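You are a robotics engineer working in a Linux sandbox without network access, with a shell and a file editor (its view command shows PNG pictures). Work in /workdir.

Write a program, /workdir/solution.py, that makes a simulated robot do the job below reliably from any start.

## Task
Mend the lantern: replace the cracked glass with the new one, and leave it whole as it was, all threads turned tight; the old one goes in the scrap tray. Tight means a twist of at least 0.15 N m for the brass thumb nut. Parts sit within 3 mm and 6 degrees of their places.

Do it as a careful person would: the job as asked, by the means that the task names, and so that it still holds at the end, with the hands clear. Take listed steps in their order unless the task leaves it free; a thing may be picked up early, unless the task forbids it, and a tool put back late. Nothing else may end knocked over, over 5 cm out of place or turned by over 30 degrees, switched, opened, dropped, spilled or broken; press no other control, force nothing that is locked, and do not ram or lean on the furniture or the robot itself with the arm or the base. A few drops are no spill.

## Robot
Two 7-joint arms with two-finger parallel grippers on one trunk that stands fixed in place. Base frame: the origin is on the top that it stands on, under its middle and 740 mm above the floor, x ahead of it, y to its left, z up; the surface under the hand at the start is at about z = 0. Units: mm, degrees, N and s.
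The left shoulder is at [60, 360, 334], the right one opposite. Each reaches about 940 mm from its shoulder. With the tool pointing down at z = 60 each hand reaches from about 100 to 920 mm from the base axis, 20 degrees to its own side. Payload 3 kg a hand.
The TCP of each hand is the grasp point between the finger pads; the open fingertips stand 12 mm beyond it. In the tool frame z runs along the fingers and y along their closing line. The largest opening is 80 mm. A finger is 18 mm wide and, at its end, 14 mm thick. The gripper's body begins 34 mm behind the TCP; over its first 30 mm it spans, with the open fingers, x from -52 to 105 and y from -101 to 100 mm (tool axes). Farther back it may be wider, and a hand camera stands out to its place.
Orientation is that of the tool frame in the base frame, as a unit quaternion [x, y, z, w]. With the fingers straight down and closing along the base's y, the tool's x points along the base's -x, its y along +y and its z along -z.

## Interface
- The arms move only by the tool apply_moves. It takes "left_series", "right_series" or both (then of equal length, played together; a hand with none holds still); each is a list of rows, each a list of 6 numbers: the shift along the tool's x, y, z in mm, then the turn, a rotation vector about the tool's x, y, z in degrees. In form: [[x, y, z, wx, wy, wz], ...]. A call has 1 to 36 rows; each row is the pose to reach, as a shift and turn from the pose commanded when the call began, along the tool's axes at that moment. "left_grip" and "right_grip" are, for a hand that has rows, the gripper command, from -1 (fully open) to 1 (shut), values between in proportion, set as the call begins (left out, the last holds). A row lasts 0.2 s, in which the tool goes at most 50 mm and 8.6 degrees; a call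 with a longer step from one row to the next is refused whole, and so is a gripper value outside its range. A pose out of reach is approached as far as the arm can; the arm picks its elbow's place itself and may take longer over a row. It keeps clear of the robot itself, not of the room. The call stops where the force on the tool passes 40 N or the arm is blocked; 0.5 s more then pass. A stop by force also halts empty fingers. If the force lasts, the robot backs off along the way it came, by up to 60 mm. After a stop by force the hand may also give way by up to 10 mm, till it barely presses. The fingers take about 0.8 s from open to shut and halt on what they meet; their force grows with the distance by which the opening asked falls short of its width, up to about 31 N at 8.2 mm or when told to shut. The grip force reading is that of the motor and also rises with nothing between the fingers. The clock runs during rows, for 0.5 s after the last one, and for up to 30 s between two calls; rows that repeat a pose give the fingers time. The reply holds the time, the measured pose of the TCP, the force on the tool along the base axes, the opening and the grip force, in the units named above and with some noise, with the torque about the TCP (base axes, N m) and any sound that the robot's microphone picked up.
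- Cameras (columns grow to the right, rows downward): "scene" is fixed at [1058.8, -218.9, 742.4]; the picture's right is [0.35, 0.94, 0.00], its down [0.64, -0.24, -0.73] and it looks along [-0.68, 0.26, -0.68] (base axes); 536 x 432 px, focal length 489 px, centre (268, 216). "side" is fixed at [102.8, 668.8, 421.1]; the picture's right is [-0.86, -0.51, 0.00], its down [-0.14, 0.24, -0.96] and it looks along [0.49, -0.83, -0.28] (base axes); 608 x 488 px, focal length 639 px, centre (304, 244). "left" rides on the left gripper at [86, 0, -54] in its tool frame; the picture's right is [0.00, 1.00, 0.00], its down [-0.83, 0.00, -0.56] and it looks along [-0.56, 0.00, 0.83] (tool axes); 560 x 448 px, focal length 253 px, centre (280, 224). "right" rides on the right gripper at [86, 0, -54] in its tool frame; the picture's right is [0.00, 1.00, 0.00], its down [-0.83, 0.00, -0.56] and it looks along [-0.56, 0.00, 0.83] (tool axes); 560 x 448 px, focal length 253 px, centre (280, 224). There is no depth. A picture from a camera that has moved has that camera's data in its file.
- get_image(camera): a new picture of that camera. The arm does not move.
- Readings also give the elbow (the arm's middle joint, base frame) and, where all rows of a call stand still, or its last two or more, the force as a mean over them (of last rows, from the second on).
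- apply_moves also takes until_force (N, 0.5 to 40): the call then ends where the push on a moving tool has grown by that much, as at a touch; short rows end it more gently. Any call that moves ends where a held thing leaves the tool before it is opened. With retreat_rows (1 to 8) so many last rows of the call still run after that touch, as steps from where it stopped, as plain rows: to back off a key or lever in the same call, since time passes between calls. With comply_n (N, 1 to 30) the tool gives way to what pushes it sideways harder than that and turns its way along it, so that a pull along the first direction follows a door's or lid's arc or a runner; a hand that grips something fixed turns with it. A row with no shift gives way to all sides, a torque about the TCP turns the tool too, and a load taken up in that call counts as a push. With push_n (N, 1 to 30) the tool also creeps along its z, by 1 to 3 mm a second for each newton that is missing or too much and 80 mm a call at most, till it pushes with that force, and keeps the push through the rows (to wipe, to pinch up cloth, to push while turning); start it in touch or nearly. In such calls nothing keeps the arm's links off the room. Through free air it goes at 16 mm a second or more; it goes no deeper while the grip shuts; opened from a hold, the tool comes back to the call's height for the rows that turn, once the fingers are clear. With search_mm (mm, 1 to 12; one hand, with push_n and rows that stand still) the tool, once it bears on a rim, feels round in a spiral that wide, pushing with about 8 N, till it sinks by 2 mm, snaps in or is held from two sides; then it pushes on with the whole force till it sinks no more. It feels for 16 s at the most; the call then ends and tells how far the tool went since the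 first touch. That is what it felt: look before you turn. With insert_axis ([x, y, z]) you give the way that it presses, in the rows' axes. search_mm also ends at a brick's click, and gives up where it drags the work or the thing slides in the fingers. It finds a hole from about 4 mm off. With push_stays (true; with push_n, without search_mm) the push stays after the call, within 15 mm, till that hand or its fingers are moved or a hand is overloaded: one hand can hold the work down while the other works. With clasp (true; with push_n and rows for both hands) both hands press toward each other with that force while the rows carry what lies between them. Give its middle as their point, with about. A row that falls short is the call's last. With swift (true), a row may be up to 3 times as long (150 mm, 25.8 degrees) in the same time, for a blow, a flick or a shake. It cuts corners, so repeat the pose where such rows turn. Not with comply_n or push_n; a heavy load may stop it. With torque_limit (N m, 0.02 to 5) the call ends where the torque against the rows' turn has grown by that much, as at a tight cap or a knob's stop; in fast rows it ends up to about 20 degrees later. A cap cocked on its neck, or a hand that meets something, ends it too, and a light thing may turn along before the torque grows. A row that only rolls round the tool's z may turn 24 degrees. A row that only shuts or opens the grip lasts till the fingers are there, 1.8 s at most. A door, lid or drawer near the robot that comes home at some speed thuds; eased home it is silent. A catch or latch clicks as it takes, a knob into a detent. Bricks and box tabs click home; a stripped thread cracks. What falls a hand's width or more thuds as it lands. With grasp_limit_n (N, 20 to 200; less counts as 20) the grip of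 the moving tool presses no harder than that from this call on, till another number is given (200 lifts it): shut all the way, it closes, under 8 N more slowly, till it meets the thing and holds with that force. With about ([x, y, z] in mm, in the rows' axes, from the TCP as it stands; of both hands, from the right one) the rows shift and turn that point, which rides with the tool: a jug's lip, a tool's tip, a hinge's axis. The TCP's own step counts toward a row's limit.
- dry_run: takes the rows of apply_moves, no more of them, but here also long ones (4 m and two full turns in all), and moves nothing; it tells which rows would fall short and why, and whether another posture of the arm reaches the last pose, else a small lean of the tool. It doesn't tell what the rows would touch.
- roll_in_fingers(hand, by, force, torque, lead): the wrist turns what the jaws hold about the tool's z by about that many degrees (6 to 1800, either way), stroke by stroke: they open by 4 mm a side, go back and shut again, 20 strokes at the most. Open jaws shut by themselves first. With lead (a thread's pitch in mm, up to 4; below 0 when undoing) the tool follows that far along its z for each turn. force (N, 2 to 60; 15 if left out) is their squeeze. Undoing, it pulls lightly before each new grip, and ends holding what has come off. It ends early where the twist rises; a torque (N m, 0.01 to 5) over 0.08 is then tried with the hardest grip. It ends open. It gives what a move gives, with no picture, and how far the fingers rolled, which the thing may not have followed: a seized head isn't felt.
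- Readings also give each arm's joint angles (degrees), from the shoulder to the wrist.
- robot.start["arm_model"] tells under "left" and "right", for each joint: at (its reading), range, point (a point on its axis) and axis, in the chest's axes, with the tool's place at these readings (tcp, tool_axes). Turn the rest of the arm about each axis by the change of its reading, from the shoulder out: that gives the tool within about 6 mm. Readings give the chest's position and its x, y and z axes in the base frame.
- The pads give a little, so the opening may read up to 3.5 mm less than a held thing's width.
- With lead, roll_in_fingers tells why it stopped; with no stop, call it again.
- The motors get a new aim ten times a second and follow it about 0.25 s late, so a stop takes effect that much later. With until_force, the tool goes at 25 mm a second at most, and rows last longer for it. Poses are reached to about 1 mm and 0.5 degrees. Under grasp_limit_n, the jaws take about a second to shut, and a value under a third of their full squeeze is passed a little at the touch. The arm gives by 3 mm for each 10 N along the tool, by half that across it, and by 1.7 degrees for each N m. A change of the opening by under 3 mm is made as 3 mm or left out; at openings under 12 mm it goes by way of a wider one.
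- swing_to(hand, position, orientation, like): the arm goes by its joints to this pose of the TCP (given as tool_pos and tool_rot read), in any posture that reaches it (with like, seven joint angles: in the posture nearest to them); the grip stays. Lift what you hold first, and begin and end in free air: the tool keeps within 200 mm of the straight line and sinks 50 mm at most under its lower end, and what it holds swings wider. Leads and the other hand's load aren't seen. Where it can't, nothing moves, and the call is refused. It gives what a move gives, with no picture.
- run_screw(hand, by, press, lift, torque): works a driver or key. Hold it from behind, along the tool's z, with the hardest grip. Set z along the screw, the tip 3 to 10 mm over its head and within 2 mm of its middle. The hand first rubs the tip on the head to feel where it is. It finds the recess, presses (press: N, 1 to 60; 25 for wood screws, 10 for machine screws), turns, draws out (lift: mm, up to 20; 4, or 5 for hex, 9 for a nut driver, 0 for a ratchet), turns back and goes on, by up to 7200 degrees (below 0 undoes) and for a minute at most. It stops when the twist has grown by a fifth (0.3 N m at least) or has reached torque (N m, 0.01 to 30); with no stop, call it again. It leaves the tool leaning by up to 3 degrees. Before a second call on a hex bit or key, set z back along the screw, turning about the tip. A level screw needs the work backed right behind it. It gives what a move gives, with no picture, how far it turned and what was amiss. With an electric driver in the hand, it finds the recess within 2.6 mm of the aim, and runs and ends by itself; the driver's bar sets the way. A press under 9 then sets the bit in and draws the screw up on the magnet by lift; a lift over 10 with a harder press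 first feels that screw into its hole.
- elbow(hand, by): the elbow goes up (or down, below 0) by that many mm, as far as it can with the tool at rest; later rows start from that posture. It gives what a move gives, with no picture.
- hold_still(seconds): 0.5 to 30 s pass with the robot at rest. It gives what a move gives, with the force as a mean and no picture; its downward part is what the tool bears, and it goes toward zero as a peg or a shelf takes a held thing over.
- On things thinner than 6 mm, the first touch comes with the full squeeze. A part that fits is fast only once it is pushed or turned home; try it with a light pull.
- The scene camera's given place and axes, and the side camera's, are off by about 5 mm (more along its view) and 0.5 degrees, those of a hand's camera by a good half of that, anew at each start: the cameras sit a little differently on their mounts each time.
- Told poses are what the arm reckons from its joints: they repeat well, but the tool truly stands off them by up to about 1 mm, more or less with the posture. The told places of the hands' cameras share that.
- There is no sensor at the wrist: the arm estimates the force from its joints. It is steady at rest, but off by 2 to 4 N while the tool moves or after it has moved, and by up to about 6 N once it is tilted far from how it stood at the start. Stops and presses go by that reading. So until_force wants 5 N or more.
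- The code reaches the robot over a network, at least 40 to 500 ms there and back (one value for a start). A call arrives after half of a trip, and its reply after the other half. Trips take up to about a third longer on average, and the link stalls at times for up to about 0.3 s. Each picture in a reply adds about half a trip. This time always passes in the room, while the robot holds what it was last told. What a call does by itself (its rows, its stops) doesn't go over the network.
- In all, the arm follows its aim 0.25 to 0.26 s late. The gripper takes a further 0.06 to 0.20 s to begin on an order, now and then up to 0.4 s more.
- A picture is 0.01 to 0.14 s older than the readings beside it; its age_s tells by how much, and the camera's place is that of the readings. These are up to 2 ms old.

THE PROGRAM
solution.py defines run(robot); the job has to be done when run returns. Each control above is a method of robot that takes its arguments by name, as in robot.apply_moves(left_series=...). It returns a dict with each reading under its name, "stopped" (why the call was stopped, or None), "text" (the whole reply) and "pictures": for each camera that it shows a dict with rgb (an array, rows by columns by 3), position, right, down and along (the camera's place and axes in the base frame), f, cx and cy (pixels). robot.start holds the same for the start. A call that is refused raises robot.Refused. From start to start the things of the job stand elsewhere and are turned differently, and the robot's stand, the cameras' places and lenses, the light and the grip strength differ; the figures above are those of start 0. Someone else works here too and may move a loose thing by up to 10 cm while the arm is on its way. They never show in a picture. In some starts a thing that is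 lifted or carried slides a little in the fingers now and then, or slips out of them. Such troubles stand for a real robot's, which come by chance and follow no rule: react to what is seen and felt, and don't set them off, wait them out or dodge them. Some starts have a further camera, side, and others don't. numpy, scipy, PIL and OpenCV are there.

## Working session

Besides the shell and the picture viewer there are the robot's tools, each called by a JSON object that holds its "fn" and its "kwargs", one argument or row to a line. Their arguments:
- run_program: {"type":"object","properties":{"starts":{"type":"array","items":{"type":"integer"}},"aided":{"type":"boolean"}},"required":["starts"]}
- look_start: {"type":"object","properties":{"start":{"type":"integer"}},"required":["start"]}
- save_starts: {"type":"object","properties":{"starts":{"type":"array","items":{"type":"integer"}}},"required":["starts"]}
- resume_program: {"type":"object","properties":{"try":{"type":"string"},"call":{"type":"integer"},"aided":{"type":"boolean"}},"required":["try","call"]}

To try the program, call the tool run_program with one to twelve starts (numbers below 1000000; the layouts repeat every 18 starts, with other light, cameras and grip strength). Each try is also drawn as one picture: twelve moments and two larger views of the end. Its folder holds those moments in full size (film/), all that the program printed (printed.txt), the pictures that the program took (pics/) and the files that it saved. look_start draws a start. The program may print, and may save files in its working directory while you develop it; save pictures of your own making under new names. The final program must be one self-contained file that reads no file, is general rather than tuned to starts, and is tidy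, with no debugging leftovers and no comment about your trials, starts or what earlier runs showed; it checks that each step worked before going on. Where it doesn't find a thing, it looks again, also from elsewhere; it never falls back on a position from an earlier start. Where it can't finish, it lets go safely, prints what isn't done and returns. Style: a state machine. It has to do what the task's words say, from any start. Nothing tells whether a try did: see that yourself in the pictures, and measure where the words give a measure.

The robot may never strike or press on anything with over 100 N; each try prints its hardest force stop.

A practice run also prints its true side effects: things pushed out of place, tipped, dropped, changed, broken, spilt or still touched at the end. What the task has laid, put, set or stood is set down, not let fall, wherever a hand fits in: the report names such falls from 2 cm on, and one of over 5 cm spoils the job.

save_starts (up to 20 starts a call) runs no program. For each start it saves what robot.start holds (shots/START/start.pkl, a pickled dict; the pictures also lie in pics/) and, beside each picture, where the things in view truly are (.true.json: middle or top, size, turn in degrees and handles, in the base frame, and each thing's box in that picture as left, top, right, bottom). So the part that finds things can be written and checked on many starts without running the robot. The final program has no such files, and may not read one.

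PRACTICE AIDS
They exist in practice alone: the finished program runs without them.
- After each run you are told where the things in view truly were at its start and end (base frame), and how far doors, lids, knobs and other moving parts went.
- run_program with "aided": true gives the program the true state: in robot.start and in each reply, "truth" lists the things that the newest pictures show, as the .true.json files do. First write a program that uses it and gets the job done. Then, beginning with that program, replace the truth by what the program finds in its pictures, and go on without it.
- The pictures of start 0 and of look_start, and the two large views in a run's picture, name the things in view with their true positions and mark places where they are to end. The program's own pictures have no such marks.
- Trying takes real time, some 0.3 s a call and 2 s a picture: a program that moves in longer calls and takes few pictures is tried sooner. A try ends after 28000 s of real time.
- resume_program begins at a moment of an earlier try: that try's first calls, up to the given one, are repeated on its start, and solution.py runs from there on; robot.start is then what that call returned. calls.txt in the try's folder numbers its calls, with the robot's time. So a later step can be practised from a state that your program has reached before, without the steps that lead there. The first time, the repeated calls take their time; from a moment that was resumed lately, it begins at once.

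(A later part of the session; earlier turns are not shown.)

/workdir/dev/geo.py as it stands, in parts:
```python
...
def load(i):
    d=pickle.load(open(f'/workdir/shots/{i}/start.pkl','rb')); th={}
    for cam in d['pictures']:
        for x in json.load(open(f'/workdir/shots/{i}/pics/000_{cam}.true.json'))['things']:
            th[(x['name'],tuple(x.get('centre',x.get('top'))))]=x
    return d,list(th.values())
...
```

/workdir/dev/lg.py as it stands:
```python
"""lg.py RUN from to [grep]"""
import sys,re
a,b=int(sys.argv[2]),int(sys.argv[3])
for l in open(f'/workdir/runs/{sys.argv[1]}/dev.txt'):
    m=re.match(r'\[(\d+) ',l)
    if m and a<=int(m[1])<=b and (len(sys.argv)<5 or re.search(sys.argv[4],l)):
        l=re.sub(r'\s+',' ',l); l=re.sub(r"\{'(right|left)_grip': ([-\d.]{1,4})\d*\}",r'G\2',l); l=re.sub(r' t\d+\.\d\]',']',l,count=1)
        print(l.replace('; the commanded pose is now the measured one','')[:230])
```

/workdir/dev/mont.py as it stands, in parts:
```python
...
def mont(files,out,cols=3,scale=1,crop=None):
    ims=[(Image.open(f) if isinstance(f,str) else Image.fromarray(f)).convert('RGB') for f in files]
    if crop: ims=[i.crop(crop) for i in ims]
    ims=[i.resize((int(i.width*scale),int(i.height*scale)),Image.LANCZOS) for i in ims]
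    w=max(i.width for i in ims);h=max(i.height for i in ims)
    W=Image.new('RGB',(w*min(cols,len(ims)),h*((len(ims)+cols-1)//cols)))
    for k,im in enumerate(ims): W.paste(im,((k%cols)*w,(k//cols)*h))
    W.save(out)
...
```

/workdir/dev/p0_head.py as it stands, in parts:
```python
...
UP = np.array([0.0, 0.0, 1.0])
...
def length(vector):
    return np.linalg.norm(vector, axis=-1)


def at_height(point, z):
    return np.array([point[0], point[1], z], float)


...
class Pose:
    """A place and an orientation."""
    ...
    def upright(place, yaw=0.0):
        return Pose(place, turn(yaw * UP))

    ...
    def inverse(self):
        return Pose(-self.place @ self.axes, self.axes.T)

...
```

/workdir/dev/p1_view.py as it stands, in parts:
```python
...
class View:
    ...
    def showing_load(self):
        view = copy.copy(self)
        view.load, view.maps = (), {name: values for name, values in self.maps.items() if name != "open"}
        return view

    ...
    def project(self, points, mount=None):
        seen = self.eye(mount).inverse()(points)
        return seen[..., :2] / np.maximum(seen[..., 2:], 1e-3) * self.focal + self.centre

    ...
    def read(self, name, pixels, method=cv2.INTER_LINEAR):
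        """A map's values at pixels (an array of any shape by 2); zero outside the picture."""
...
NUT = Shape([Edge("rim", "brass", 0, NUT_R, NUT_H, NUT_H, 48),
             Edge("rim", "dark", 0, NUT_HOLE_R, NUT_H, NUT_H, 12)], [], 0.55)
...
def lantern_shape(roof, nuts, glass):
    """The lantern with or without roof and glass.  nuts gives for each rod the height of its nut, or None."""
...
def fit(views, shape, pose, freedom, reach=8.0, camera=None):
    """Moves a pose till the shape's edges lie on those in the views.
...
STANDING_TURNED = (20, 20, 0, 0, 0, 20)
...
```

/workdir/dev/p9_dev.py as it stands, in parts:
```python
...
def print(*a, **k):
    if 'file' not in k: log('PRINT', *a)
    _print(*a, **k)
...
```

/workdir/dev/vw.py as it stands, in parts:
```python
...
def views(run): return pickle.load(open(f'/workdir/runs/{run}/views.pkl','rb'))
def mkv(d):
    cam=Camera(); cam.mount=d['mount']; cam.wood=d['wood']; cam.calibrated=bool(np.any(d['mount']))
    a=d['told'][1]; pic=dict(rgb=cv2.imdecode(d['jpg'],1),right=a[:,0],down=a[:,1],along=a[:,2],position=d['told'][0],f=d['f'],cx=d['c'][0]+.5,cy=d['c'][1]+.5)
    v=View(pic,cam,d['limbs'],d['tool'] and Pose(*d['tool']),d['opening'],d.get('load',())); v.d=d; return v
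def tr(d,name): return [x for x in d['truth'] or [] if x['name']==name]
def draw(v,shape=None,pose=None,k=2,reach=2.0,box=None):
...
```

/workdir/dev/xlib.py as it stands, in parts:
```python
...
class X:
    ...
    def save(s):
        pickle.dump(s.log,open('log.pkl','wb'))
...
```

```bash
cd /workdir && python3 - <<'E'
import pickle
V=pickle.load(open('runs/017_start2/views.pkl','rb'))
for n in (0,3,75,76,77,78,79,80,100,105,110,118,130,139,143,160):
    if n<len(V):
        v=V[n]; print(n,v['call'],v['state'])
        for t in v['truth'] or []:
            if 'roof' in t['name'] or 'nut' in t['name']: print('    ',{k:t[k] for k in t if k not in('box','size','handles')})
E
```

```text
0 1 ('SURVEY', None)
     {'name': 'lantern roof', 'centre': [460.0, -35.0, 161.0], 'yaw': 135.0, 'tilt': 0, 'foot_top_z': [128.0, 193.0]}
     {'name': 'brass thumb nut', 'centre': [498.0, -74.0, 137.0], 'yaw': 135.0, 'tilt': 0, 'foot_top_z': [131.0, 143.0]}
     {'name': 'brass thumb nut', 'centre': [421.0, 3.0, 137.0], 'yaw': 135.0, 'tilt': 0, 'foot_top_z': [131.0, 143.0]}
3 4 ('SURVEY', None)
     {'name': 'lantern roof', 'centre': [460.0, -35.0, 161.0], 'yaw': 135.0, 'tilt': 0, 'foot_top_z': [128.0, 193.0]}
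     {'name': 'brass thumb nut', 'centre': [498.0, -74.0, 137.0], 'yaw': 135.0, 'tilt': 0, 'foot_top_z': [131.0, 143.0]}
     {'name': 'brass thumb nut', 'centre': [421.0, 3.0, 137.0], 'yaw': 135.0, 'tilt': 0, 'foot_top_z': [131.0, 143.0]}
75 413 ('SET_NUT', 'nut')
     {'name': 'lantern roof', 'centre': [463.0, -39.0, 161.0], 'yaw': 141.0, 'tilt': 0, 'foot_top_z': [128.0, 193.0]}
     {'name': 'brass thumb nut', 'centre': [613.0, 62.0, 6.0], 'yaw': 89.0, 'tilt': 0, 'foot_top_z': [0.0, 12.0]}
     {'name': 'brass thumb nut', 'centre': [422.0, -3.0, 203.0], 'yaw': 30.0, 'tilt': 0, 'foot_top_z': [197.0, 209.0]}
76 417 ('SET_NUT', 'nut')
     {'name': 'lantern roof', 'centre': [463.0, -39.0, 161.0], 'yaw': 141.0, 'tilt': 0, 'foot_top_z': [128.0, 193.0]}
     {'name': 'brass thumb nut', 'centre': [613.0, 62.0, 6.0], 'yaw': 89.0, 'tilt': 0, 'foot_top_z': [0.0, 12.0]}
     {'name': 'brass thumb nut', 'centre': [421.0, -4.0, 168.0], 'yaw': 30.0, 'tilt': 1, 'foot_top_z': [162.0, 174.0]}
77 419 ('SET_NUT', 'nut')
     {'name': 'lantern roof', 'centre': [463.0, -39.0, 161.0], 'yaw': 141.0, 'tilt': 0, 'foot_top_z': [128.0, 193.0]}
     {'name': 'brass thumb nut', 'centre': [613.0, 62.0, 6.0], 'yaw': 89.0, 'tilt': 0, 'foot_top_z': [0.0, 12.0]}
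     {'name': 'brass thumb nut', 'centre': [421.0, -4.0, 168.0], 'yaw': 95.0, 'tilt': 0, 'foot_top_z': [162.0, 174.0]}
78 424 ('SET_NUT', 'nut')
     {'name': 'lantern roof', 'centre': [463.0, -39.0, 161.0], 'yaw': 141.0, 'tilt': 0, 'foot_top_z': [128.0, 193.0]}
     {'name': 'brass thumb nut', 'centre': [613.0, 62.0, 6.0], 'yaw': 89.0, 'tilt': 0, 'foot_top_z': [0.0, 12.0]}
     {'name': 'brass thumb nut', 'centre': [421.0, -4.0, 143.0], 'yaw': 95.0, 'tilt': 0, 'foot_top_z': [137.0, 149.0]}
79 429 ('TIGHTEN', 'nut')
     {'name': 'lantern roof', 'centre': [463.0, -39.0, 161.0], 'yaw': 141.0, 'tilt': 0, 'foot_top_z': [128.0, 193.0]}
     {'name': 'brass thumb nut', 'centre': [613.0, 62.0, 6.0], 'yaw': 89.0, 'tilt': 0, 'foot_top_z': [0.0, 12.0]}
     {'name': 'brass thumb nut', 'centre': [421.0, -4.0, 143.0], 'yaw': 95.0, 'tilt': 0, 'foot_top_z': [137.0, 149.0]}
80 433 ('TIGHTEN', 'nut')
     {'name': 'lantern roof', 'centre': [463.0, -39.0, 161.0], 'yaw': 141.0, 'tilt': 0, 'foot_top_z': [128.0, 193.0]}
     {'name': 'brass thumb nut', 'centre': [613.0, 62.0, 6.0], 'yaw': 89.0, 'tilt': 0, 'foot_top_z': [0.0, 12.0]}
     {'name': 'brass thumb nut', 'centre': [421.0, -4.0, 143.0], 'yaw': 95.0, 'tilt': 0, 'foot_top_z': [137.0, 149.0]}
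100 596 ('TIGHTEN', 'nut')
     {'name': 'lantern roof', 'centre': [460.0, -41.0, 161.0], 'yaw': 133.0, 'tilt': 0, 'foot_top_z': [128.0, 193.0]}
     {'name': 'brass thumb nut', 'centre': [613.0, 62.0, 6.0], 'yaw': 89.0, 'tilt': 0, 'foot_top_z': [0.0, 12.0]}
     {'name': 'brass thumb nut', 'centre': [421.0, 0.0, 137.0], 'yaw': 72.0, 'tilt': 0, 'foot_top_z': [131.0, 143.0]}
105 619 ('SET_NUT', 'nut')
     {'name': 'lantern roof', 'centre': [460.0, -41.0, 161.0], 'yaw': 133.0, 'tilt': 0, 'foot_top_z': [128.0, 193.0]}
     {'name': 'brass thumb nut', 'centre': [501.0, -78.0, 203.0], 'yaw': -163.0, 'tilt': 0, 'foot_top_z': [197.0, 209.0]}
     {'name': 'brass thumb nut', 'centre': [421.0, 0.0, 137.0], 'yaw': 72.0, 'tilt': 0, 'foot_top_z': [131.0, 143.0]}
110 639 ('PUT_ASIDE', 'nut')
     {'name': 'lantern roof', 'centre': [459.0, -41.0, 161.0], 'yaw': 132.0, 'tilt': 0, 'foot_top_z': [128.0, 193.0]}
     {'name': 'brass thumb nut', 'centre': [526.0, 124.0, 6.0], 'yaw': -35.0, 'tilt': 0, 'foot_top_z': [0.0, 12.0]}
     {'name': 'brass thumb nut', 'centre': [421.0, 0.0, 137.0], 'yaw': 71.0, 'tilt': 0, 'foot_top_z': [131.0, 143.0]}
118 671 ('TIGHTEN', 'nut')
     {'name': 'lantern roof', 'centre': [459.0, -41.0, 161.0], 'yaw': 132.0, 'tilt': 0, 'foot_top_z': [128.0, 193.0]}
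     {'name': 'brass thumb nut', 'centre': [496.0, -80.0, 143.0], 'yaw': 47.0, 'tilt': 0, 'foot_top_z': [137.0, 149.0]}
     {'name': 'brass thumb nut', 'centre': [421.0, 0.0, 137.0], 'yaw': 71.0, 'tilt': 0, 'foot_top_z': [131.0, 143.0]}
130 766 ('TIGHTEN', 'nut')
     {'name': 'lantern roof', 'centre': [460.0, -40.0, 161.0], 'yaw': 133.0, 'tilt': 0, 'foot_top_z': [128.0, 193.0]}
     {'name': 'brass thumb nut', 'centre': [498.0, -79.0, 140.0], 'yaw': 171.0, 'tilt': 0, 'foot_top_z': [134.0, 146.0]}
     {'name': 'brass thumb nut', 'centre': [422.0, 1.0, 137.0], 'yaw': 72.0, 'tilt': 0, 'foot_top_z': [131.0, 143.0]}
139 822 ('TIGHTEN', 'nut')
     {'name': 'lantern roof', 'centre': [460.0, -32.0, 161.0], 'yaw': 127.0, 'tilt': 0, 'foot_top_z': [128.0, 193.0]}
     {'name': 'brass thumb nut', 'centre': [493.0, -74.0, 139.0], 'yaw': 169.0, 'tilt': 0, 'foot_top_z': [133.0, 145.0]}
     {'name': 'brass thumb nut', 'centre': [426.0, 13.0, 137.0], 'yaw': 65.0, 'tilt': 0, 'foot_top_z': [131.0, 143.0]}
143 840 ('TIGHTEN', 'nut')
     {'name': 'lantern roof', 'centre': [476.0, -22.0, 161.0], 'yaw': 107.0, 'tilt': 0, 'foot_top_z': [128.0, 193.0]}
     {'name': 'brass thumb nut', 'centre': [493.0, -73.0, 139.0], 'yaw': 125.0, 'tilt': 0, 'foot_top_z': [133.0, 145.0]}
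     {'name': 'brass thumb nut', 'centre': [459.0, 31.0, 137.0], 'yaw': 46.0, 'tilt': 0, 'foot_top_z': [131.0, 143.0]}
160 926 ('TIGHTEN', 'nut')
     {'name': 'lantern roof', 'centre': [524.0, -24.0, 161.0], 'yaw': 54.0, 'tilt': 0, 'foot_top_z': [128.0, 193.0]}
     {'name': 'brass thumb nut', 'centre': [494.0, -68.0, 139.0], 'yaw': 2.0, 'tilt': 0, 'foot_top_z': [133.0, 145.0]}
     {'name': 'brass thumb nut', 'centre': [557.0, 22.0, 137.0], 'yaw': -7.0, 'tilt': 0, 'foot_top_z': [131.0, 143.0]}
```

```bash
cd /workdir && cat dev/mont.py && python3 - <<'E'
exec(open('dev/vw.py').read())
V=views('017_start2')
ims=[cv2.imdecode(V[n]['jpg'],1) for n in (118,139,140,142,143,144)]
from PIL import Image
Image.fromarray(np.vstack([np.hstack(ims[:3]),np.hstack(ims[3:])])).save('v/a.png')
E
```

```text
import sys
from PIL import Image
def mont(files,out,cols=3,scale=1,crop=None):
    ims=[(Image.open(f) if isinstance(f,str) else Image.fromarray(f)).convert('RGB') for f in files]
    if crop: ims=[i.crop(crop) for i in ims]
    ims=[i.resize((int(i.width*scale),int(i.height*scale)),Image.LANCZOS) for i in ims]
    w=max(i.width for i in ims);h=max(i.height for i in ims)
    W=Image.new('RGB',(w*min(cols,len(ims)),h*((len(ims)+cols-1)//cols)))
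    for k,im in enumerate(ims): W.paste(im,((k%cols)*w,(k//cols)*h))
    W.save(out)
if __name__=='__main__':
    mont(sys.argv[4:],sys.argv[1],int(sys.argv[2]),float(sys.argv[3]))
```

View /workdir/v/a.png

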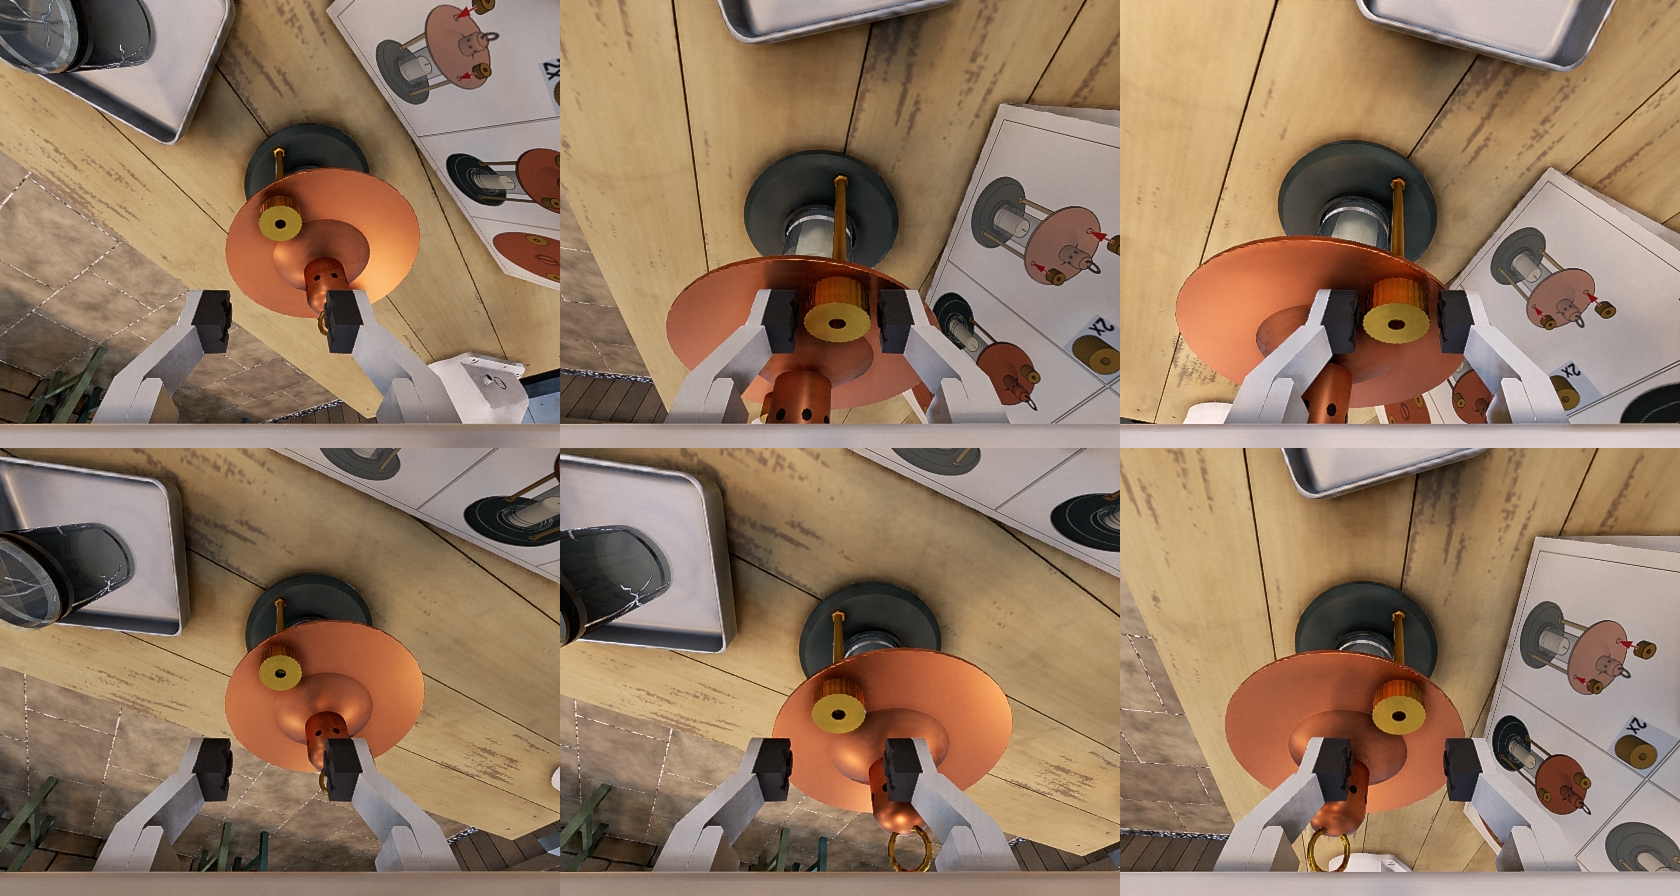

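```bash
cd /workdir && cat > dev/nt.py <<'E'
"""nt.py RUN.. : true nut height/yaw history per state"""
import pickle,sys,glob
for pat in sys.argv[1:]:
  for d in sorted(glob.glob(f'/workdir/runs/{pat}')):
    V=pickle.load(open(d+'/views.pkl','rb')); print('==',d); last=None; out=''
    for v in V:
        if not v['state'] or v['state'][0] not in('TIGHTEN','INSPECT') or not v['truth']: continue
        f=[t for t in v['truth'] if 'foot' in t['name']]; r=[t for t in v['truth'] if 'roof' in t['name']]
        N=[t for t in v['truth'] if 'nut' in t['name'] and t['centre'][2]>100]
        if not f or not r: continue
        s=' '.join(f"{t['foot_top_z'][0]:.0f}/{(t['yaw']-f[0]['yaw']+180)%360-180:.0f}" for t in N)+f" L{f[0]['yaw']:.0f} R{r[0]['foot_top_z'][0]:.0f}"
        if s!=last: out+=f"[{v['call']}] {s}; "
        last=s
    print(out)
E
python3 dev/nt.py '017_start0' '017_start1' '017_start11' '017_start16' '014_start3' '014_start4' | cut -c1-1500
```

```text
== /workdir/runs/017_start0
[498] 137/112 L142 R128; [524] 137/177 L142 R128; [544] 136/-123 L142 R128; [563] 135/-62 L142 R128; [584] 134/-3 L142 R128; [603] 133/56 L142 R128; [622] 132/117 L142 R128; [643] 132/177 L142 R128; [652] 131/118 L142 R128; [663] 131/105 L142 R128; [674] 131/100 L141 R128; [707] 137/-112 131/99 L141 R128; [723] 137/178 131/100 L141 R128; [740] 136/-102 131/100 L141 R128; [758] 136/-13 131/99 L142 R128; [776] 135/77 131/100 L142 R128; [793] 134/166 131/99 L143 R128; [804] 134/149 131/100 L142 R128; [822] 133/-128 131/100 L142 R128; [833] 133/-136 131/99 L137 R128; [849] 133/-54 131/100 L137 R128; [860] 133/-77 131/99 L137 R128; [862] 132/-77 131/99 L137 R128; [871] 132/-90 131/99 L132 R128; [882] 132/-119 131/99 L131 R128; [891] 132/-139 131/99 L128 R128; [902] 132/178 131/100 L124 R128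; [913] 132/133 131/99 L121 R128; [915] 132/134 131/100 L120 R128; [924] 132/86 131/100 L120 R128; [935] 132/44 131/100 L117 R128; 
== /workdir/runs/017_start1
[503] 137/-32 L138 R128; [529] 137/28 L137 R128; [541] 136/-51 L137 R128; [562] 136/15 L137 R128; [581] 135/155 L137 R128; [602] 134/-151 L137 R128; [623] 133/-92 L137 R128; [644] 132/-31 L137 R128; [665] 132/28 L137 R128; [674] 131/-32 L137 R128; [685] 131/-44 L133 R128; [696] 131/-46 L133 R128; [730] 137/153 131/-45 L130 R128; [755] 137/-129 131/-46 L131 R128; [773] 136/-38 131/-46 L131 R128; [791] 135/52 131/-46 L131 R128; [809] 134/142 131/-45 L131 R128; [825] 134/-128 131/-45 L131 R128; [839] 133/147 131/-46 L130 R128; [850] 133/132 131/-45 L120 R128; [874] 133/-148 131/-46 L121 R128; [885] 132/-169 131/-46 L105 R128; [904] 132/161 131/-45 L66 R128; [923] 132/140 131/-45 L65 R128; [934] 132/129 131/-45 L63 R128; [945] 132/104 131/-45 L46 R128; [966] 132/81 131/-46 L35 R128; [987] 132/68 131/-46 L26 R128; 
== /workdir/runs/017_start11
[455] 137/116 L142 R128; [481] 137/-163 L142 R128; [500] 136/-89 L142 R128; [521] 135/-9 L142 R128; [542] 134/93 L141 R128; [563] 134/174 L141 R128; [577] 133/91 L141 R128; [598] 133/174 L141 R128; [619] 132/-108 L141 R128; [628] 132/-164 L141 R128; [637] 131/141 L140 R128; [648] 131/101 L138 R128; [743] 137/75 131/101 L137 R128; [766] 137/169 131/101 L137 R128; [784] 136/-101 131/101 L137 R128; [802] 135/-11 131/101 L137 R128; [820] 134/79 131/101 L137 R128; [836] 134/168 131/101 L138 R128; [856] 133/-80 131/101 L137 R128; [867] 133/-91 131/101 L126 R128; [886] 133/-116 131/101 L114 R128; [907] 133/-140 131/101 L114 R128; [924] 132/42 131/101 L114 R128; [935] 132/36 131/101 L103 R128; [956] 132/22 131/101 L98 R128; [966] 132/3 131/101 L89 R128; [977] 132/-31 131/101 L89 R128; [988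] 132/-46 131/102 L84 R128; [999] 132/-95 131/101 L69 R128; [1022] 132/-114 131/102 L68 R128; [1033] 132/-143 131/102 L67 R128; [1042] 132/-160 131/101 L63 R128; 
== /workdir/runs/017_start16
[425] 137/101 L136 R128; [449] 137/161 L136 R128; [468] 136/-139 L136 R128; [489] 135/-78 L136 R128; [510] 134/11 L136 R128; [529] 133/71 L136 R128; [550] 132/132 L135 R128; [559] 132/71 L136 R128; [566] 132/11 L136 R128; [575] 132/-49 L136 R128; [584] 132/-107 L135 R128; [593] 132/-168 L135 R128; [602] 131/132 L135 R128; [611] 131/94 L135 R128; [622] 131/85 L132 R128; [662] 137/133 131/85 L132 R128; [683] 137/-146 131/85 L131 R128; [701] 136/-55 131/86 L131 R128; [719] 135/35 131/86 L131 R128; [735] 134/123 131/85 L131 R128; [753] 134/-145 131/86 L130 R128; [770] 133/-54 131/86 L130 R128; [787] 132/35 131/85 L130 R128; [798] 132/15 131/85 L126 R128; [807] 132/-2 131/86 L119 R128; [818] 132/-36 131/86 L119 R128; [829] 132/-68 131/86 L119 R128; [839] 132/-93 131/87 L109 R128; [850] 132/-156 131/86 L108 R128; [861] 132/174 131/87 L107 R128; [863] 132/174 131/86 L107 R128; [872] 131/124 131/87 L105 R128; [883] 131/117 131/86 L105 R128; [892] 131/118 131/87 L103 R128; 
== /workdir/runs/014_start3
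[434] 137/-180 L135 R128; [456] 137/-144 L135 R128; [472] 136/-119 L135 R128; [487] 135/-99 L135 R128; [503] 134/-74 L135 R128; [519] 133/-54 L135 R128; [535] 132/-29 L136 R128; [551] 131/162 L135 R128; [567] 131/160 L135 R128; [583] 131/160 L134 R128; [615] 131/160 L133 R128; [630] 131/160 L132 R128; [644] 131/160 L131 R128; [676] 131/160 L130 R128; [686] 131/159 L130 R128; [722] 137/-8 131/159 L130 R128; [740] 137/78 131/160 L129 R128; [752] 136/169 131/160 L129 R128; [766] 135/-101 131/159 L129 R128; [780] 134/-10 131/160 L128 R128; [794] 134/79 131/160 L128 R128; [808] 133/170 131/159 L128 R128; [822] 132/-99 131/160 L127 R128; [824] 132/-100 131/159 L128 R128; [837] 132/-141 131/160 L76 R128; [859] 131/-15 131/159 L63 R128; [872] 131/-23 131/160 L18 R128; [893] 131/-24 131/160 L14 R128; [906] 131/-25 131/160 L-44 R128; [928] 131/-26 131/159 L-44 R128; [941] 131/-26 131/159 L-105 R128; 
== /workdir/runs/014_start4
[433] 137/-167 L141 R128; [451] 137/-82 L141 R128; [463] 136/8 L142 R128; [477] 135/98 L142 R128; [491] 134/-172 L142 R128; [505] 134/-82 L142 R128; [519] 133/8 L142 R128; [533] 132/98 L142 R128; [547] 131/-172 L143 R128; [560] 131/175 L142 R128; [574] 131/174 L142 R128; [641] 131/174 L141 R128; [685] 131/173 L140 R128; [713] 131/172 L133 R128; [727] 131/173 L132 R128; [739] 131/172 L132 R128; [767] 131/172 L128 R128; [781] 131/173 L127 R128; [809] 131/173 L128 R128; [823] 131/174 L127 R128; [837] 131/173 L127 R128; [839] 131/174 L126 R128; [851] 131/173 L127 R128; [864] 131/174 L126 R128; [878] 131/174 L124 R128; [907] 131/173 L124 R128; [923] 131/173 L125 R128; [987] 131/173 L124 R128; [1019] 131/172 L125 R128; [1035] 131/173 L116 R128; [1067] 131/172 L116 R128; [1212] 131/171 L116 R128; [1224] 131/172 L100 R128; [1261] 137/-9 131/172 L100 R128; [1280] 137/77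 131/172 L100 R128; [1294] 136/167 131/172 L100 R128; [1306] 135/-103 131/172 L100 R128; [1320] 134/-13 131/172 L100 R128; [1334] 134/81 131/172 L97 R128; [1348] 133/-178 131/171 L86 R128; [1362] 132/-77 131/172 L75 R128; [1364] 132/-78 131/172 L75 R128; [1376] 131/13 131/172 L75 R128; [1378] 131/14 131/173 L74 R128; [1383] 131/14 131/173 L75 R128; [1405] 131/-27 131/173 L74 R128; [1417] 131/-27 131/172 L73 R128; [1431] 131/-27 131/172 L72 R128; [1443] 131/-28 131/173 L61 R128; [1445] 131/-28 131/172 L61 R128; [1458] 131/-28 131/173 L60 R128; 
```

```bash
cd /workdir && python3 dev/lg.py 017_start3 373 392; python3 dev/lg.py 017_start4 589 627 'fit|PRINT'; python3 dev/lg.py 017_start1 375 410 'fit|PRINT|left the'
```

```text
[373] fit ROOF [67] [343.2 18.4 15.8] y-231.8 t0.3 d[-0.2 0.3 -0.3] s1.00 ok tern roof [344.0, 18.0, 48.0] y128.0 t0 
[373] STATE SEAT_ROOF roof dry 17 real 878 
[375] r 21 [490.2 -76.3 202.3] y43.1 tilt0.5 F[-1.4, -0.3, -3.0] Tz0.06 w27.5 g44.6 
[377] r 8 [559.3 -10.4 211.7] y43.1 tilt0.5 F[-0.9, -1.3, -2.5] Tz0.09 w27.5 g43.8 
[378] fit LANTERN [68] [490.6 -74. 0. ] y-225.4 t0.0 d[ 0.5 -0. 0. ] s0.32 BAD tern foot [491.0, -74.0, 71.0] y135.0 t0 
[378] best_fit 13 of 15 
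[378] fit LANTERN [68] [490.4 -74.3 0. ] y-167.0 t0.0 d[4.2 3.7 0. ] s0.94 ok tern foot [491.0, -74.0, 71.0] y135.0 t0 
[378] PRINT SEAT_ROOF: the lantern has moved 
[379] r 3 {'until_force': 15.0} [559.1 -10.4 222.6] y43.1 tilt0.5 F[-0.2, -1.1, -2.6] Tz0.12 w27.5 g44.1 
[379] STATE SEAT_ROOF roof dry 19 real 892 
[381] r 13 [490.9 -75.8 203.1] y-256.9 tilt0.6 F[-0.5, -0.4, -2.5] Tz0.14 w27.5 g44.2 
[383] r 9 [469.1 16.4 213.9] y-257.1 tilt0.6 F[-0.4, -2.1, -2.6] Tz0.02 w27.5 g43.8 
[384] fit LANTERN [69] [490.5 -74.5 0. ] y-159.2 t0.0 d[ 0.2 -0.2 0. ] s0.00 BAD tern foot [491.0, -74.0, 71.0] y135.0 t0 
[384] best_fit 14 of 15 
[384] fit LANTERN [69] [490.3 -73.7 0. ] y-130.1 t0.0 d[ 4. -1.4 0. ] s0.07 BAD tern foot [491.0, -74.0, 71.0] y135.0 t0 
[384] PRINT SEAT_ROOF: the lantern is not in sight 
[385] r 3 {'until_force': 15.0} [469.5 16.7 224. ] y-257.1 tilt0.6 F[0.0, -0.7, -3.8] Tz0.0 w27.5 g44.0 
[385] STATE SEAT_ROOF roof dry 21 real 907 
[387] r 11 [491.7 -74.8 203.1] y-257.0 tilt0.4 F[0.0, 0.1, -2.6] Tz0.12 w27.5 g43.5 
[389] r 9 [470.2 18. 212.5] y-256.9 tilt0.4 F[-1.0, -0.4, -2.9] Tz0.12 w27.5 g44.0 
[390] fit LANTERN [70] [490.3 -73.9 0. ] y-161.6 t0.0 d[-0.1 0.4 0. ] s0.02 BAD tern foot [491.0, -74.0, 71.0] y135.0 t0 
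[390] best_fit 11 of 15 
[390] fit LANTERN [70] [490.3 -74.3 0. ] y-114.5 t0.0 d[4. 4. 0.] s0.97 ok tern foot [491.0, -74.0, 71.0] y135.0 t0 
[390] PRINT SEAT_ROOF: the lantern has moved 
[391] r 3 {'until_force': 15.0} [470.2 17.6 222.8] y-257.0 tilt0.4 F[-0.4, -0.8, -2.6] Tz0.03 w27.5 g44.3 
[391] STATE SEAT_ROOF roof dry 23 real 920 
[589] fit ROOF [87] [408.6 162.7 16.2] y-182.4 t0.3 d[ 0.1 -0.6 -0.3] s1.00 ok tern roof [408.0, 163.0, 49.0] y178.0 t0 
[594] fit LANTERN [88] [507.9 10. 0. ] y-105.5 t0.0 d[ 0.4 -0.3 0. ] s0.30 BAD tern foot [507.0, 10.0, 71.0] y-106.0 t0 
[594] best_fit 7 of 15 
[594] fit LANTERN [88] [508. 10.2 0. ] y-105.7 t0.0 d[ 4.4 -2.1 0. ] s0.30 BAD tern foot [507.0, 10.0, 71.0] y-106.0 t0 
[594] PRINT SEAT_ROOF: the lantern is not in sight 
[600] fit LANTERN [89] [507.8 10.1 0. ] y-105.7 t0.0 d[ 0.3 -0.2 0. ] s0.33 BAD tern foot [507.0, 10.0, 71.0] y-106.0 t0 
[600] best_fit 0 of 15 
[600] fit LANTERN [89] [507.1 10.3 0. ] y-159.2 t0.0 d[-2.4 3.9 0. ] s0.85 BAD tern foot [507.0, 10.0, 71.0] y-106.0 t0 
[600] PRINT SEAT_ROOF: the lantern is not in sight 
[606] fit LANTERN [90] [507.6 9.9 0. ] y-105.4 t0.0 d[ 0. -0.4 0. ] s0.33 BAD tern foot [507.0, 10.0, 71.0] y-106.0 t0 
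[606] best_fit 1 of 15 
[606] fit LANTERN [90] [507.3 10.3 0. ] y-163.3 t0.0 d[-2.2 4. 0. ] s0.85 BAD tern foot [507.0, 10.0, 71.0] y-106.0 t0 
[606] PRINT SEAT_ROOF: the lantern is not in sight 
[612] fit LANTERN [91] [507.9 9.9 0. ] y-105.6 t0.0 d[ 0.4 -0.4 0. ] s0.34 BAD tern foot [507.0, 10.0, 71.0] y-106.0 t0 
[612] best_fit 1 of 15 
[612] fit LANTERN [91] [507.4 10. 0. ] y-161.3 t0.0 d[-2.1 3.7 0. ] s0.88 BAD tern foot [507.0, 10.0, 71.0] y-106.0 t0 
[612] PRINT SEAT_ROOF: the lantern is not in sight 
[618] fit LANTERN [92] [507.6 9.9 0. ] y-105.3 t0.0 d[ 0.1 -0.4 0. ] s0.36 ok tern foot [507.0, 10.0, 71.0] y-106.0 t0 
[621] fit ROOF [93] [506.9 10.2 164.6] y-106.3 t0.1 d[-0.9 -0.1 -0.3] s0.90 ok tern roof [507.0, 10.0, 198.0] y-106.0 t0 
[625] fit ROOF [94] [507.7 9.9 127.9] y-105.5 t0.2 d[ 0. -0.4 0.3] s0.70 ok tern roof [508.0, 10.0, 161.0] y-105.0 t0 
[375] fit ROOF [68] [319. 52.6 16.5] y-225.0 t0.2 d[-0.4 0.1 -0.3] s1.00 ok tern roof [318.0, 52.0, 49.0] y135.0 t0 
[377] r 20 [318.1 53.1 116.3] y45.4 tilt0.3 F[2.1, 1.7, -1.4] Tz0.18 w0.0 g23.4 stopped in row 4 (right hand): the held thing left the tool 
[377] PRINT SEAT_ROOF: the roof left the fingers 
[388] fit LANTERN [69, 70, 71] [319.4 53.7 0. ] y0.0 t0.0 d[-0.7 8.6 0. ] s0.97 ok tern foot [465.0, -39.0, 71.0] y138.0 t0 
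[388] best_fit 16 of 24 
[388] fit ROOF [69, 70, 71] [319.4 53.6 0. ] y-231.1 t0.0 d[-0. -0.2 0. ] s0.97 ok tern roof [318.0, 54.0, 33.0] y129.0 t0 
[391] fit ROOF [72] [319. 54. 0.] y-51.3 t0.0 d[-0.4 0.4 0. ] s1.00 ok tern roof [318.0, 54.0, 33.0] y129.0 t0 
[396] fit ROOF [73] [318.7 54.2 0. ] y-51.2 t0.0 d[-0.3 0.3 0. ] s1.00 ok tern roof [318.0, 54.0, 33.0] y129.0 t0 
[402] fit ROOF [74] [318.6 53.7 16.8] y-51.4 t0.2 d[0. 0. 0.2] s1.00 ok tern roof [318.0, 54.0, 49.0] y129.0 t0 
[407] fit LANTERN [75] [465.2 -38.7 0. ] y-221.8 t0.0 d[ 0.1 -0.7 0. ] s0.32 BAD tern foot [465.0, -39.0, 71.0] y138.0 t0 
[407] best_fit 1 of 15 
[407] fit LANTERN [75] [465.7 -38.1 0. ] y79.3 t0.0 d[-1.5 -3.7 0. ] s0.93 BAD tern foot [465.0, -39.0, 71.0] y138.0 t0 
[407] PRINT SEAT_ROOF: the lantern is not in sight 
```

```bash
cd /workdir && python3 - <<'E'
exec(open('dev/vw.py').read())
ims=[]
for run,calls in (('017_start3',(378,384,390)),('017_start4',(594,)),('017_start1',(407,)),('017_start2',(384,385,386))):
    for d in views(run):
        if d['call'] in calls:
            v=mkv(d); f=tr(d,'lantern foot')
            print(run,d['call'],d['n'],f and f[0]['centre'])
            im=draw(v,lantern_shape(False,[None,None],True),Pose.upright(at_height(f[0]['centre'],0),f[0]['yaw']),k=1,reach=3) if f else draw(v,k=1)
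            ims.append(im)
mont(ims[:6],'v/a.png',3)
E
```

```text
017_start3 378 68 [491.0, -74.0, 71.0]
017_start3 384 69 [491.0, -74.0, 71.0]
017_start3 390 70 [491.0, -74.0, 71.0]
017_start4 594 88 [507.0, 10.0, 71.0]
017_start1 407 75 [465.0, -39.0, 71.0]
017_start2 385 69 [463.0, -38.0, 71.0]
```

View /workdir/v/a.png

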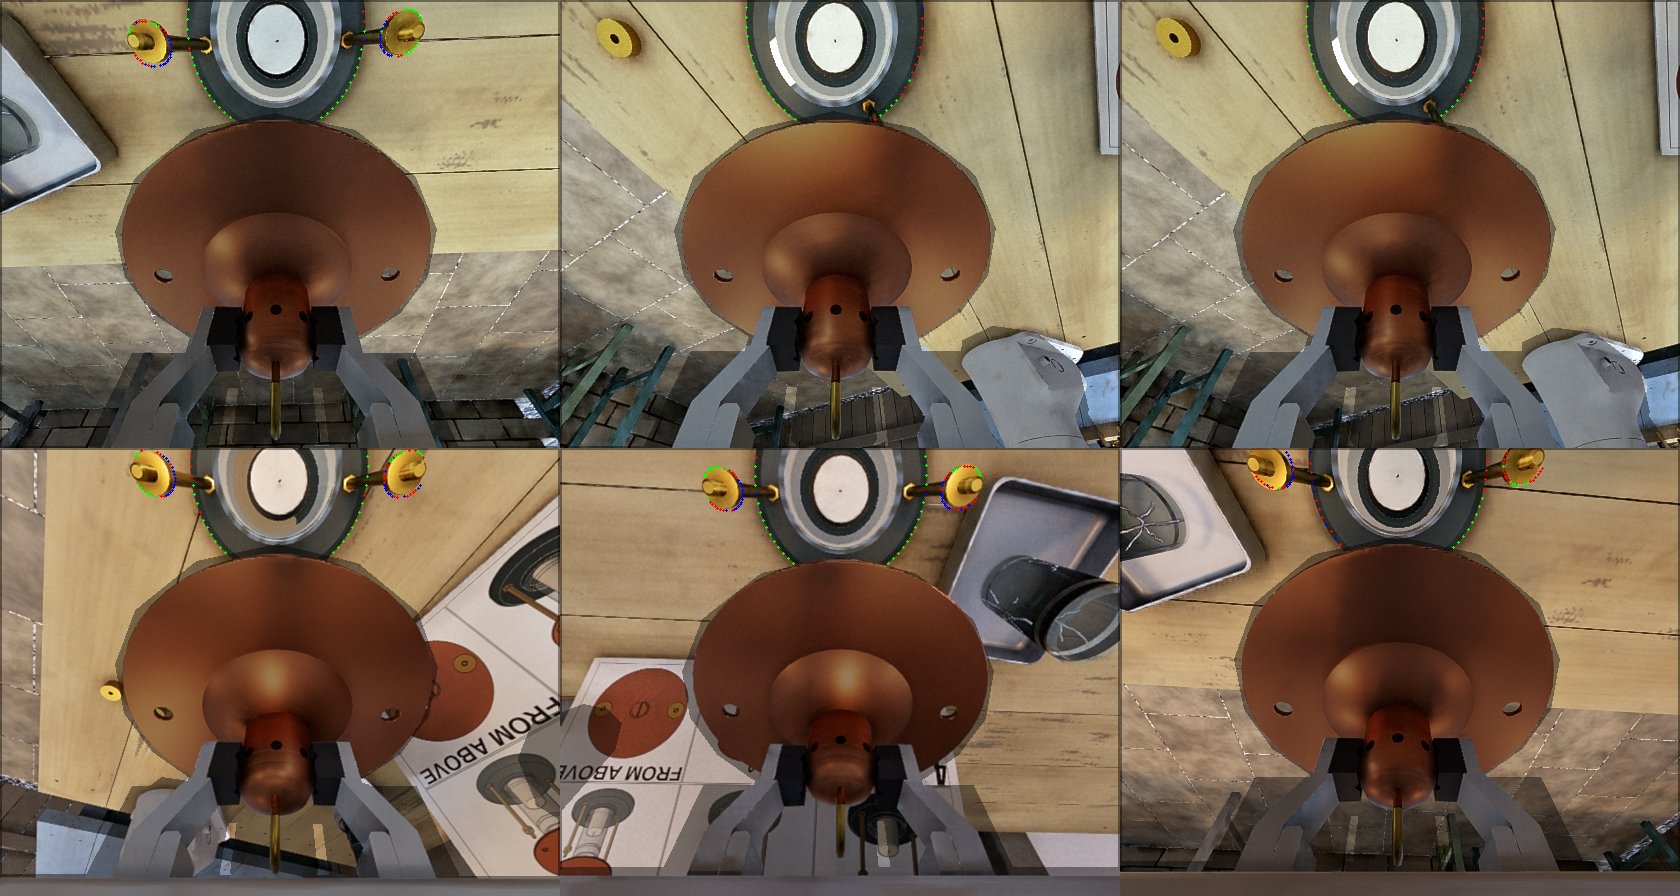

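```bash
cd /workdir && python3 - <<'E'
exec(open('dev/vw.py').read())
ims=[]
sh=lantern_shape(False,[None,None],True)
for run,calls in (('017_start3',(378,)),('017_start4',(594,)),('017_start1',(407,)),('017_start2',(385,))):
    for d in views(run):
        if d['call'] in calls:
            v=mkv(d); f=tr(d,'lantern foot'); P=Pose.upright(at_height(f[0]['centre'],0),f[0]['yaw'])
            P=fit([v],sh,P,STANDING_TURNED).pose
            for x in (-55,55):
                c=v.project(P([x,0,128])).astype(int); x0=max(c[0]-35,0); y0=max(c[1]-35,0)
                ims.append(draw(v,sh,P,k=5,reach=3,box=(x0,y0,x0+70,y0+70)))
for run,calls in (('017_start2',(623,633)),('017_start11',range(676,700)),('017_start13',range(289,298))):
    for d in views(run):
        if d['call'] in calls and len(d['load']):
            v=mkv(d).showing_load(); N=min(tr(d,'brass thumb nut'),key=lambda t:length(np.array(t['centre'])-v.tool.place))
            P=Pose.upright(np.array(N['centre'])-6*UP); print(run,d['call'],v.tool.inverse()(P.place),N['tilt'])
            ims.append(draw(v,NUT,P,k=3,reach=3,box=(220,260,336,376)))
mont(ims[:20],'v/a.png',4)
E
python3 dev/lg.py 017_start11 670 700 'fit|PRINT';python3 dev/lg.py 017_start13 283 300 'fit|PRINT'
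```

```text
017_start2 623 [ 0.3 -0.5 15.6] 1
017_start2 633 [ 0.6  0.1 14.9] 1
017_start11 681 [-0.3 -0.2 15. ] 0
017_start11 687 [-0.5  0.7 14.7] 7
017_start11 691 [ 0.1  0.3 14.5] 5
017_start11 695 [-0.   0.3 15.2] 5
017_start11 699 [-0.3 -0.  14.3] 4
017_start13 292 [ 0.  -0.3 14.5] 6
017_start13 296 [ 0.2 -0.2 14.8] 5
[675] fit NUT [109] [430.2 -4.1 162.2] y-186.4 t0.6 d[0.1 0.4 0.4] s0.68 ok thumb nut [430.0, -4.0, 168.0] y-179.0 t0 | thumb nut [347.0, 68.0, 137.0] y-121.0 t0 
[675] best_fit 4 of 33 
[675] fit NUT [109] [428.6 -3.9 161.3] y-186.4 t1.5 d[ 0. 0.4 -0.6] s0.70 ok thumb nut [430.0, -4.0, 168.0] y-179.0 t0 | thumb nut [347.0, 68.0, 137.0] y-121.0 t0 
[675] fit ROD_TIP [108, 109] [429.1 -5.3 0. ] y0.0 t0.0 d[-0.2 -0.8 0. ] s1.00 ok tern foot [388.0, 31.0, 71.0] y138.0 t0 
[681] fit NUT [110] [429.5 -6.7 136.7] y-186.4 t0.7 d[ 0. -0.2 0.3] s0.68 ok thumb nut [430.0, -7.0, 143.0] y-175.0 t0 | thumb nut [349.0, 67.0, 137.0] y-121.0 t0 
[681] best_fit 23 of 33 
[681] fit NUT [110] [421.6 -5.8 131.9] y-186.5 t6.1 d[-1.7 0.1 -4. ] s0.69 ok thumb nut [430.0, -7.0, 143.0] y-175.0 t0 | thumb nut [349.0, 67.0, 137.0] y-121.0 t0 
[682] PRINT SET_NUT: the nut does not go into its place 
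[687] fit NUT [111] [432.5 207.3 24.7] y-243.2 t2.1 d[-0. -0.1 0. ] s0.87 ok thumb nut [435.0, 200.0, 37.0] y140.0 t7 | thumb nut [349.0, 67.0, 137.0] y-122.0 t0 
[691] fit NUT [112] [432.7 207.6 -5.1] y-243.4 t0.1 d[-0.1 -0.2 0.1] s0.96 ok thumb nut [436.0, 200.0, 7.0] y140.0 t5 | thumb nut [349.0, 67.0, 137.0] y-122.0 t0 
[691] PRINT PUT_ASIDE: the nut does not come to stand 
[695] fit NUT [113] [432. 206.6 22.3] y-243.5 t0.4 d[ 0.3 0. -0.2] s0.90 ok thumb nut [435.0, 199.0, 34.0] y140.0 t5 | thumb nut [349.0, 67.0, 137.0] y-122.0 t0 
[699] fit NUT [114] [432. 206.2 -5.1] y-243.4 t0.6 d[ 0.2 -0. 0.3] s0.92 ok thumb nut [435.0, 199.0, 7.0] y140.0 t4 | thumb nut [349.0, 67.0, 137.0] y-122.0 t0 
[699] PRINT PUT_ASIDE: the nut does not come to stand 
[288] fit NUT [47] [ 499.6 -144.2 157.5] y-188.9 t0.1 d[0. 0.2 0.5] s0.63 ok thumb nut [500.0, -144.0, 163.0] y-167.0 t0 | thumb nut [660.0, -120.0, 6.0] y58.0 t0 
[288] best_fit 1 of 33 
[288] fit NUT [47] [ 490.6 -142.9 151.8] y-188.9 t6.3 d[-2.7 0.5 -6.3] s0.69 ok thumb nut [500.0, -144.0, 163.0] y-167.0 t0 | thumb nut [660.0, -120.0, 6.0] y58.0 t0 
[292] fit NUT [48] [635.6 -62.7 26.1] y-47.7 t1.2 d[0.2 0.3 0.2] s0.96 ok thumb nut [630.0, -57.0, 39.0] y-26.0 t6 | thumb nut [660.0, -120.0, 6.0] y58.0 t0 
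[296] fit NUT [49] [635.7 -62.9 -5.2] y-47.6 t0.5 d[-0. 0.1 0.2] s0.93 ok thumb nut [630.0, -57.0, 7.0] y-26.0 t5 | thumb nut [660.0, -120.0, 6.0] y58.0 t0 
[296] PRINT PUT_ASIDE: the nut does not come to stand 
[300] fit NUT [50] [634.3 -50.7 22.2] y-46.8 t0.4 d[-0. 0.1 -0.1] s0.97 ok thumb nut [629.0, -45.0, 34.0] y-25.0 t5 | thumb nut [660.0, -120.0, 6.0] y58.0 t0 
```

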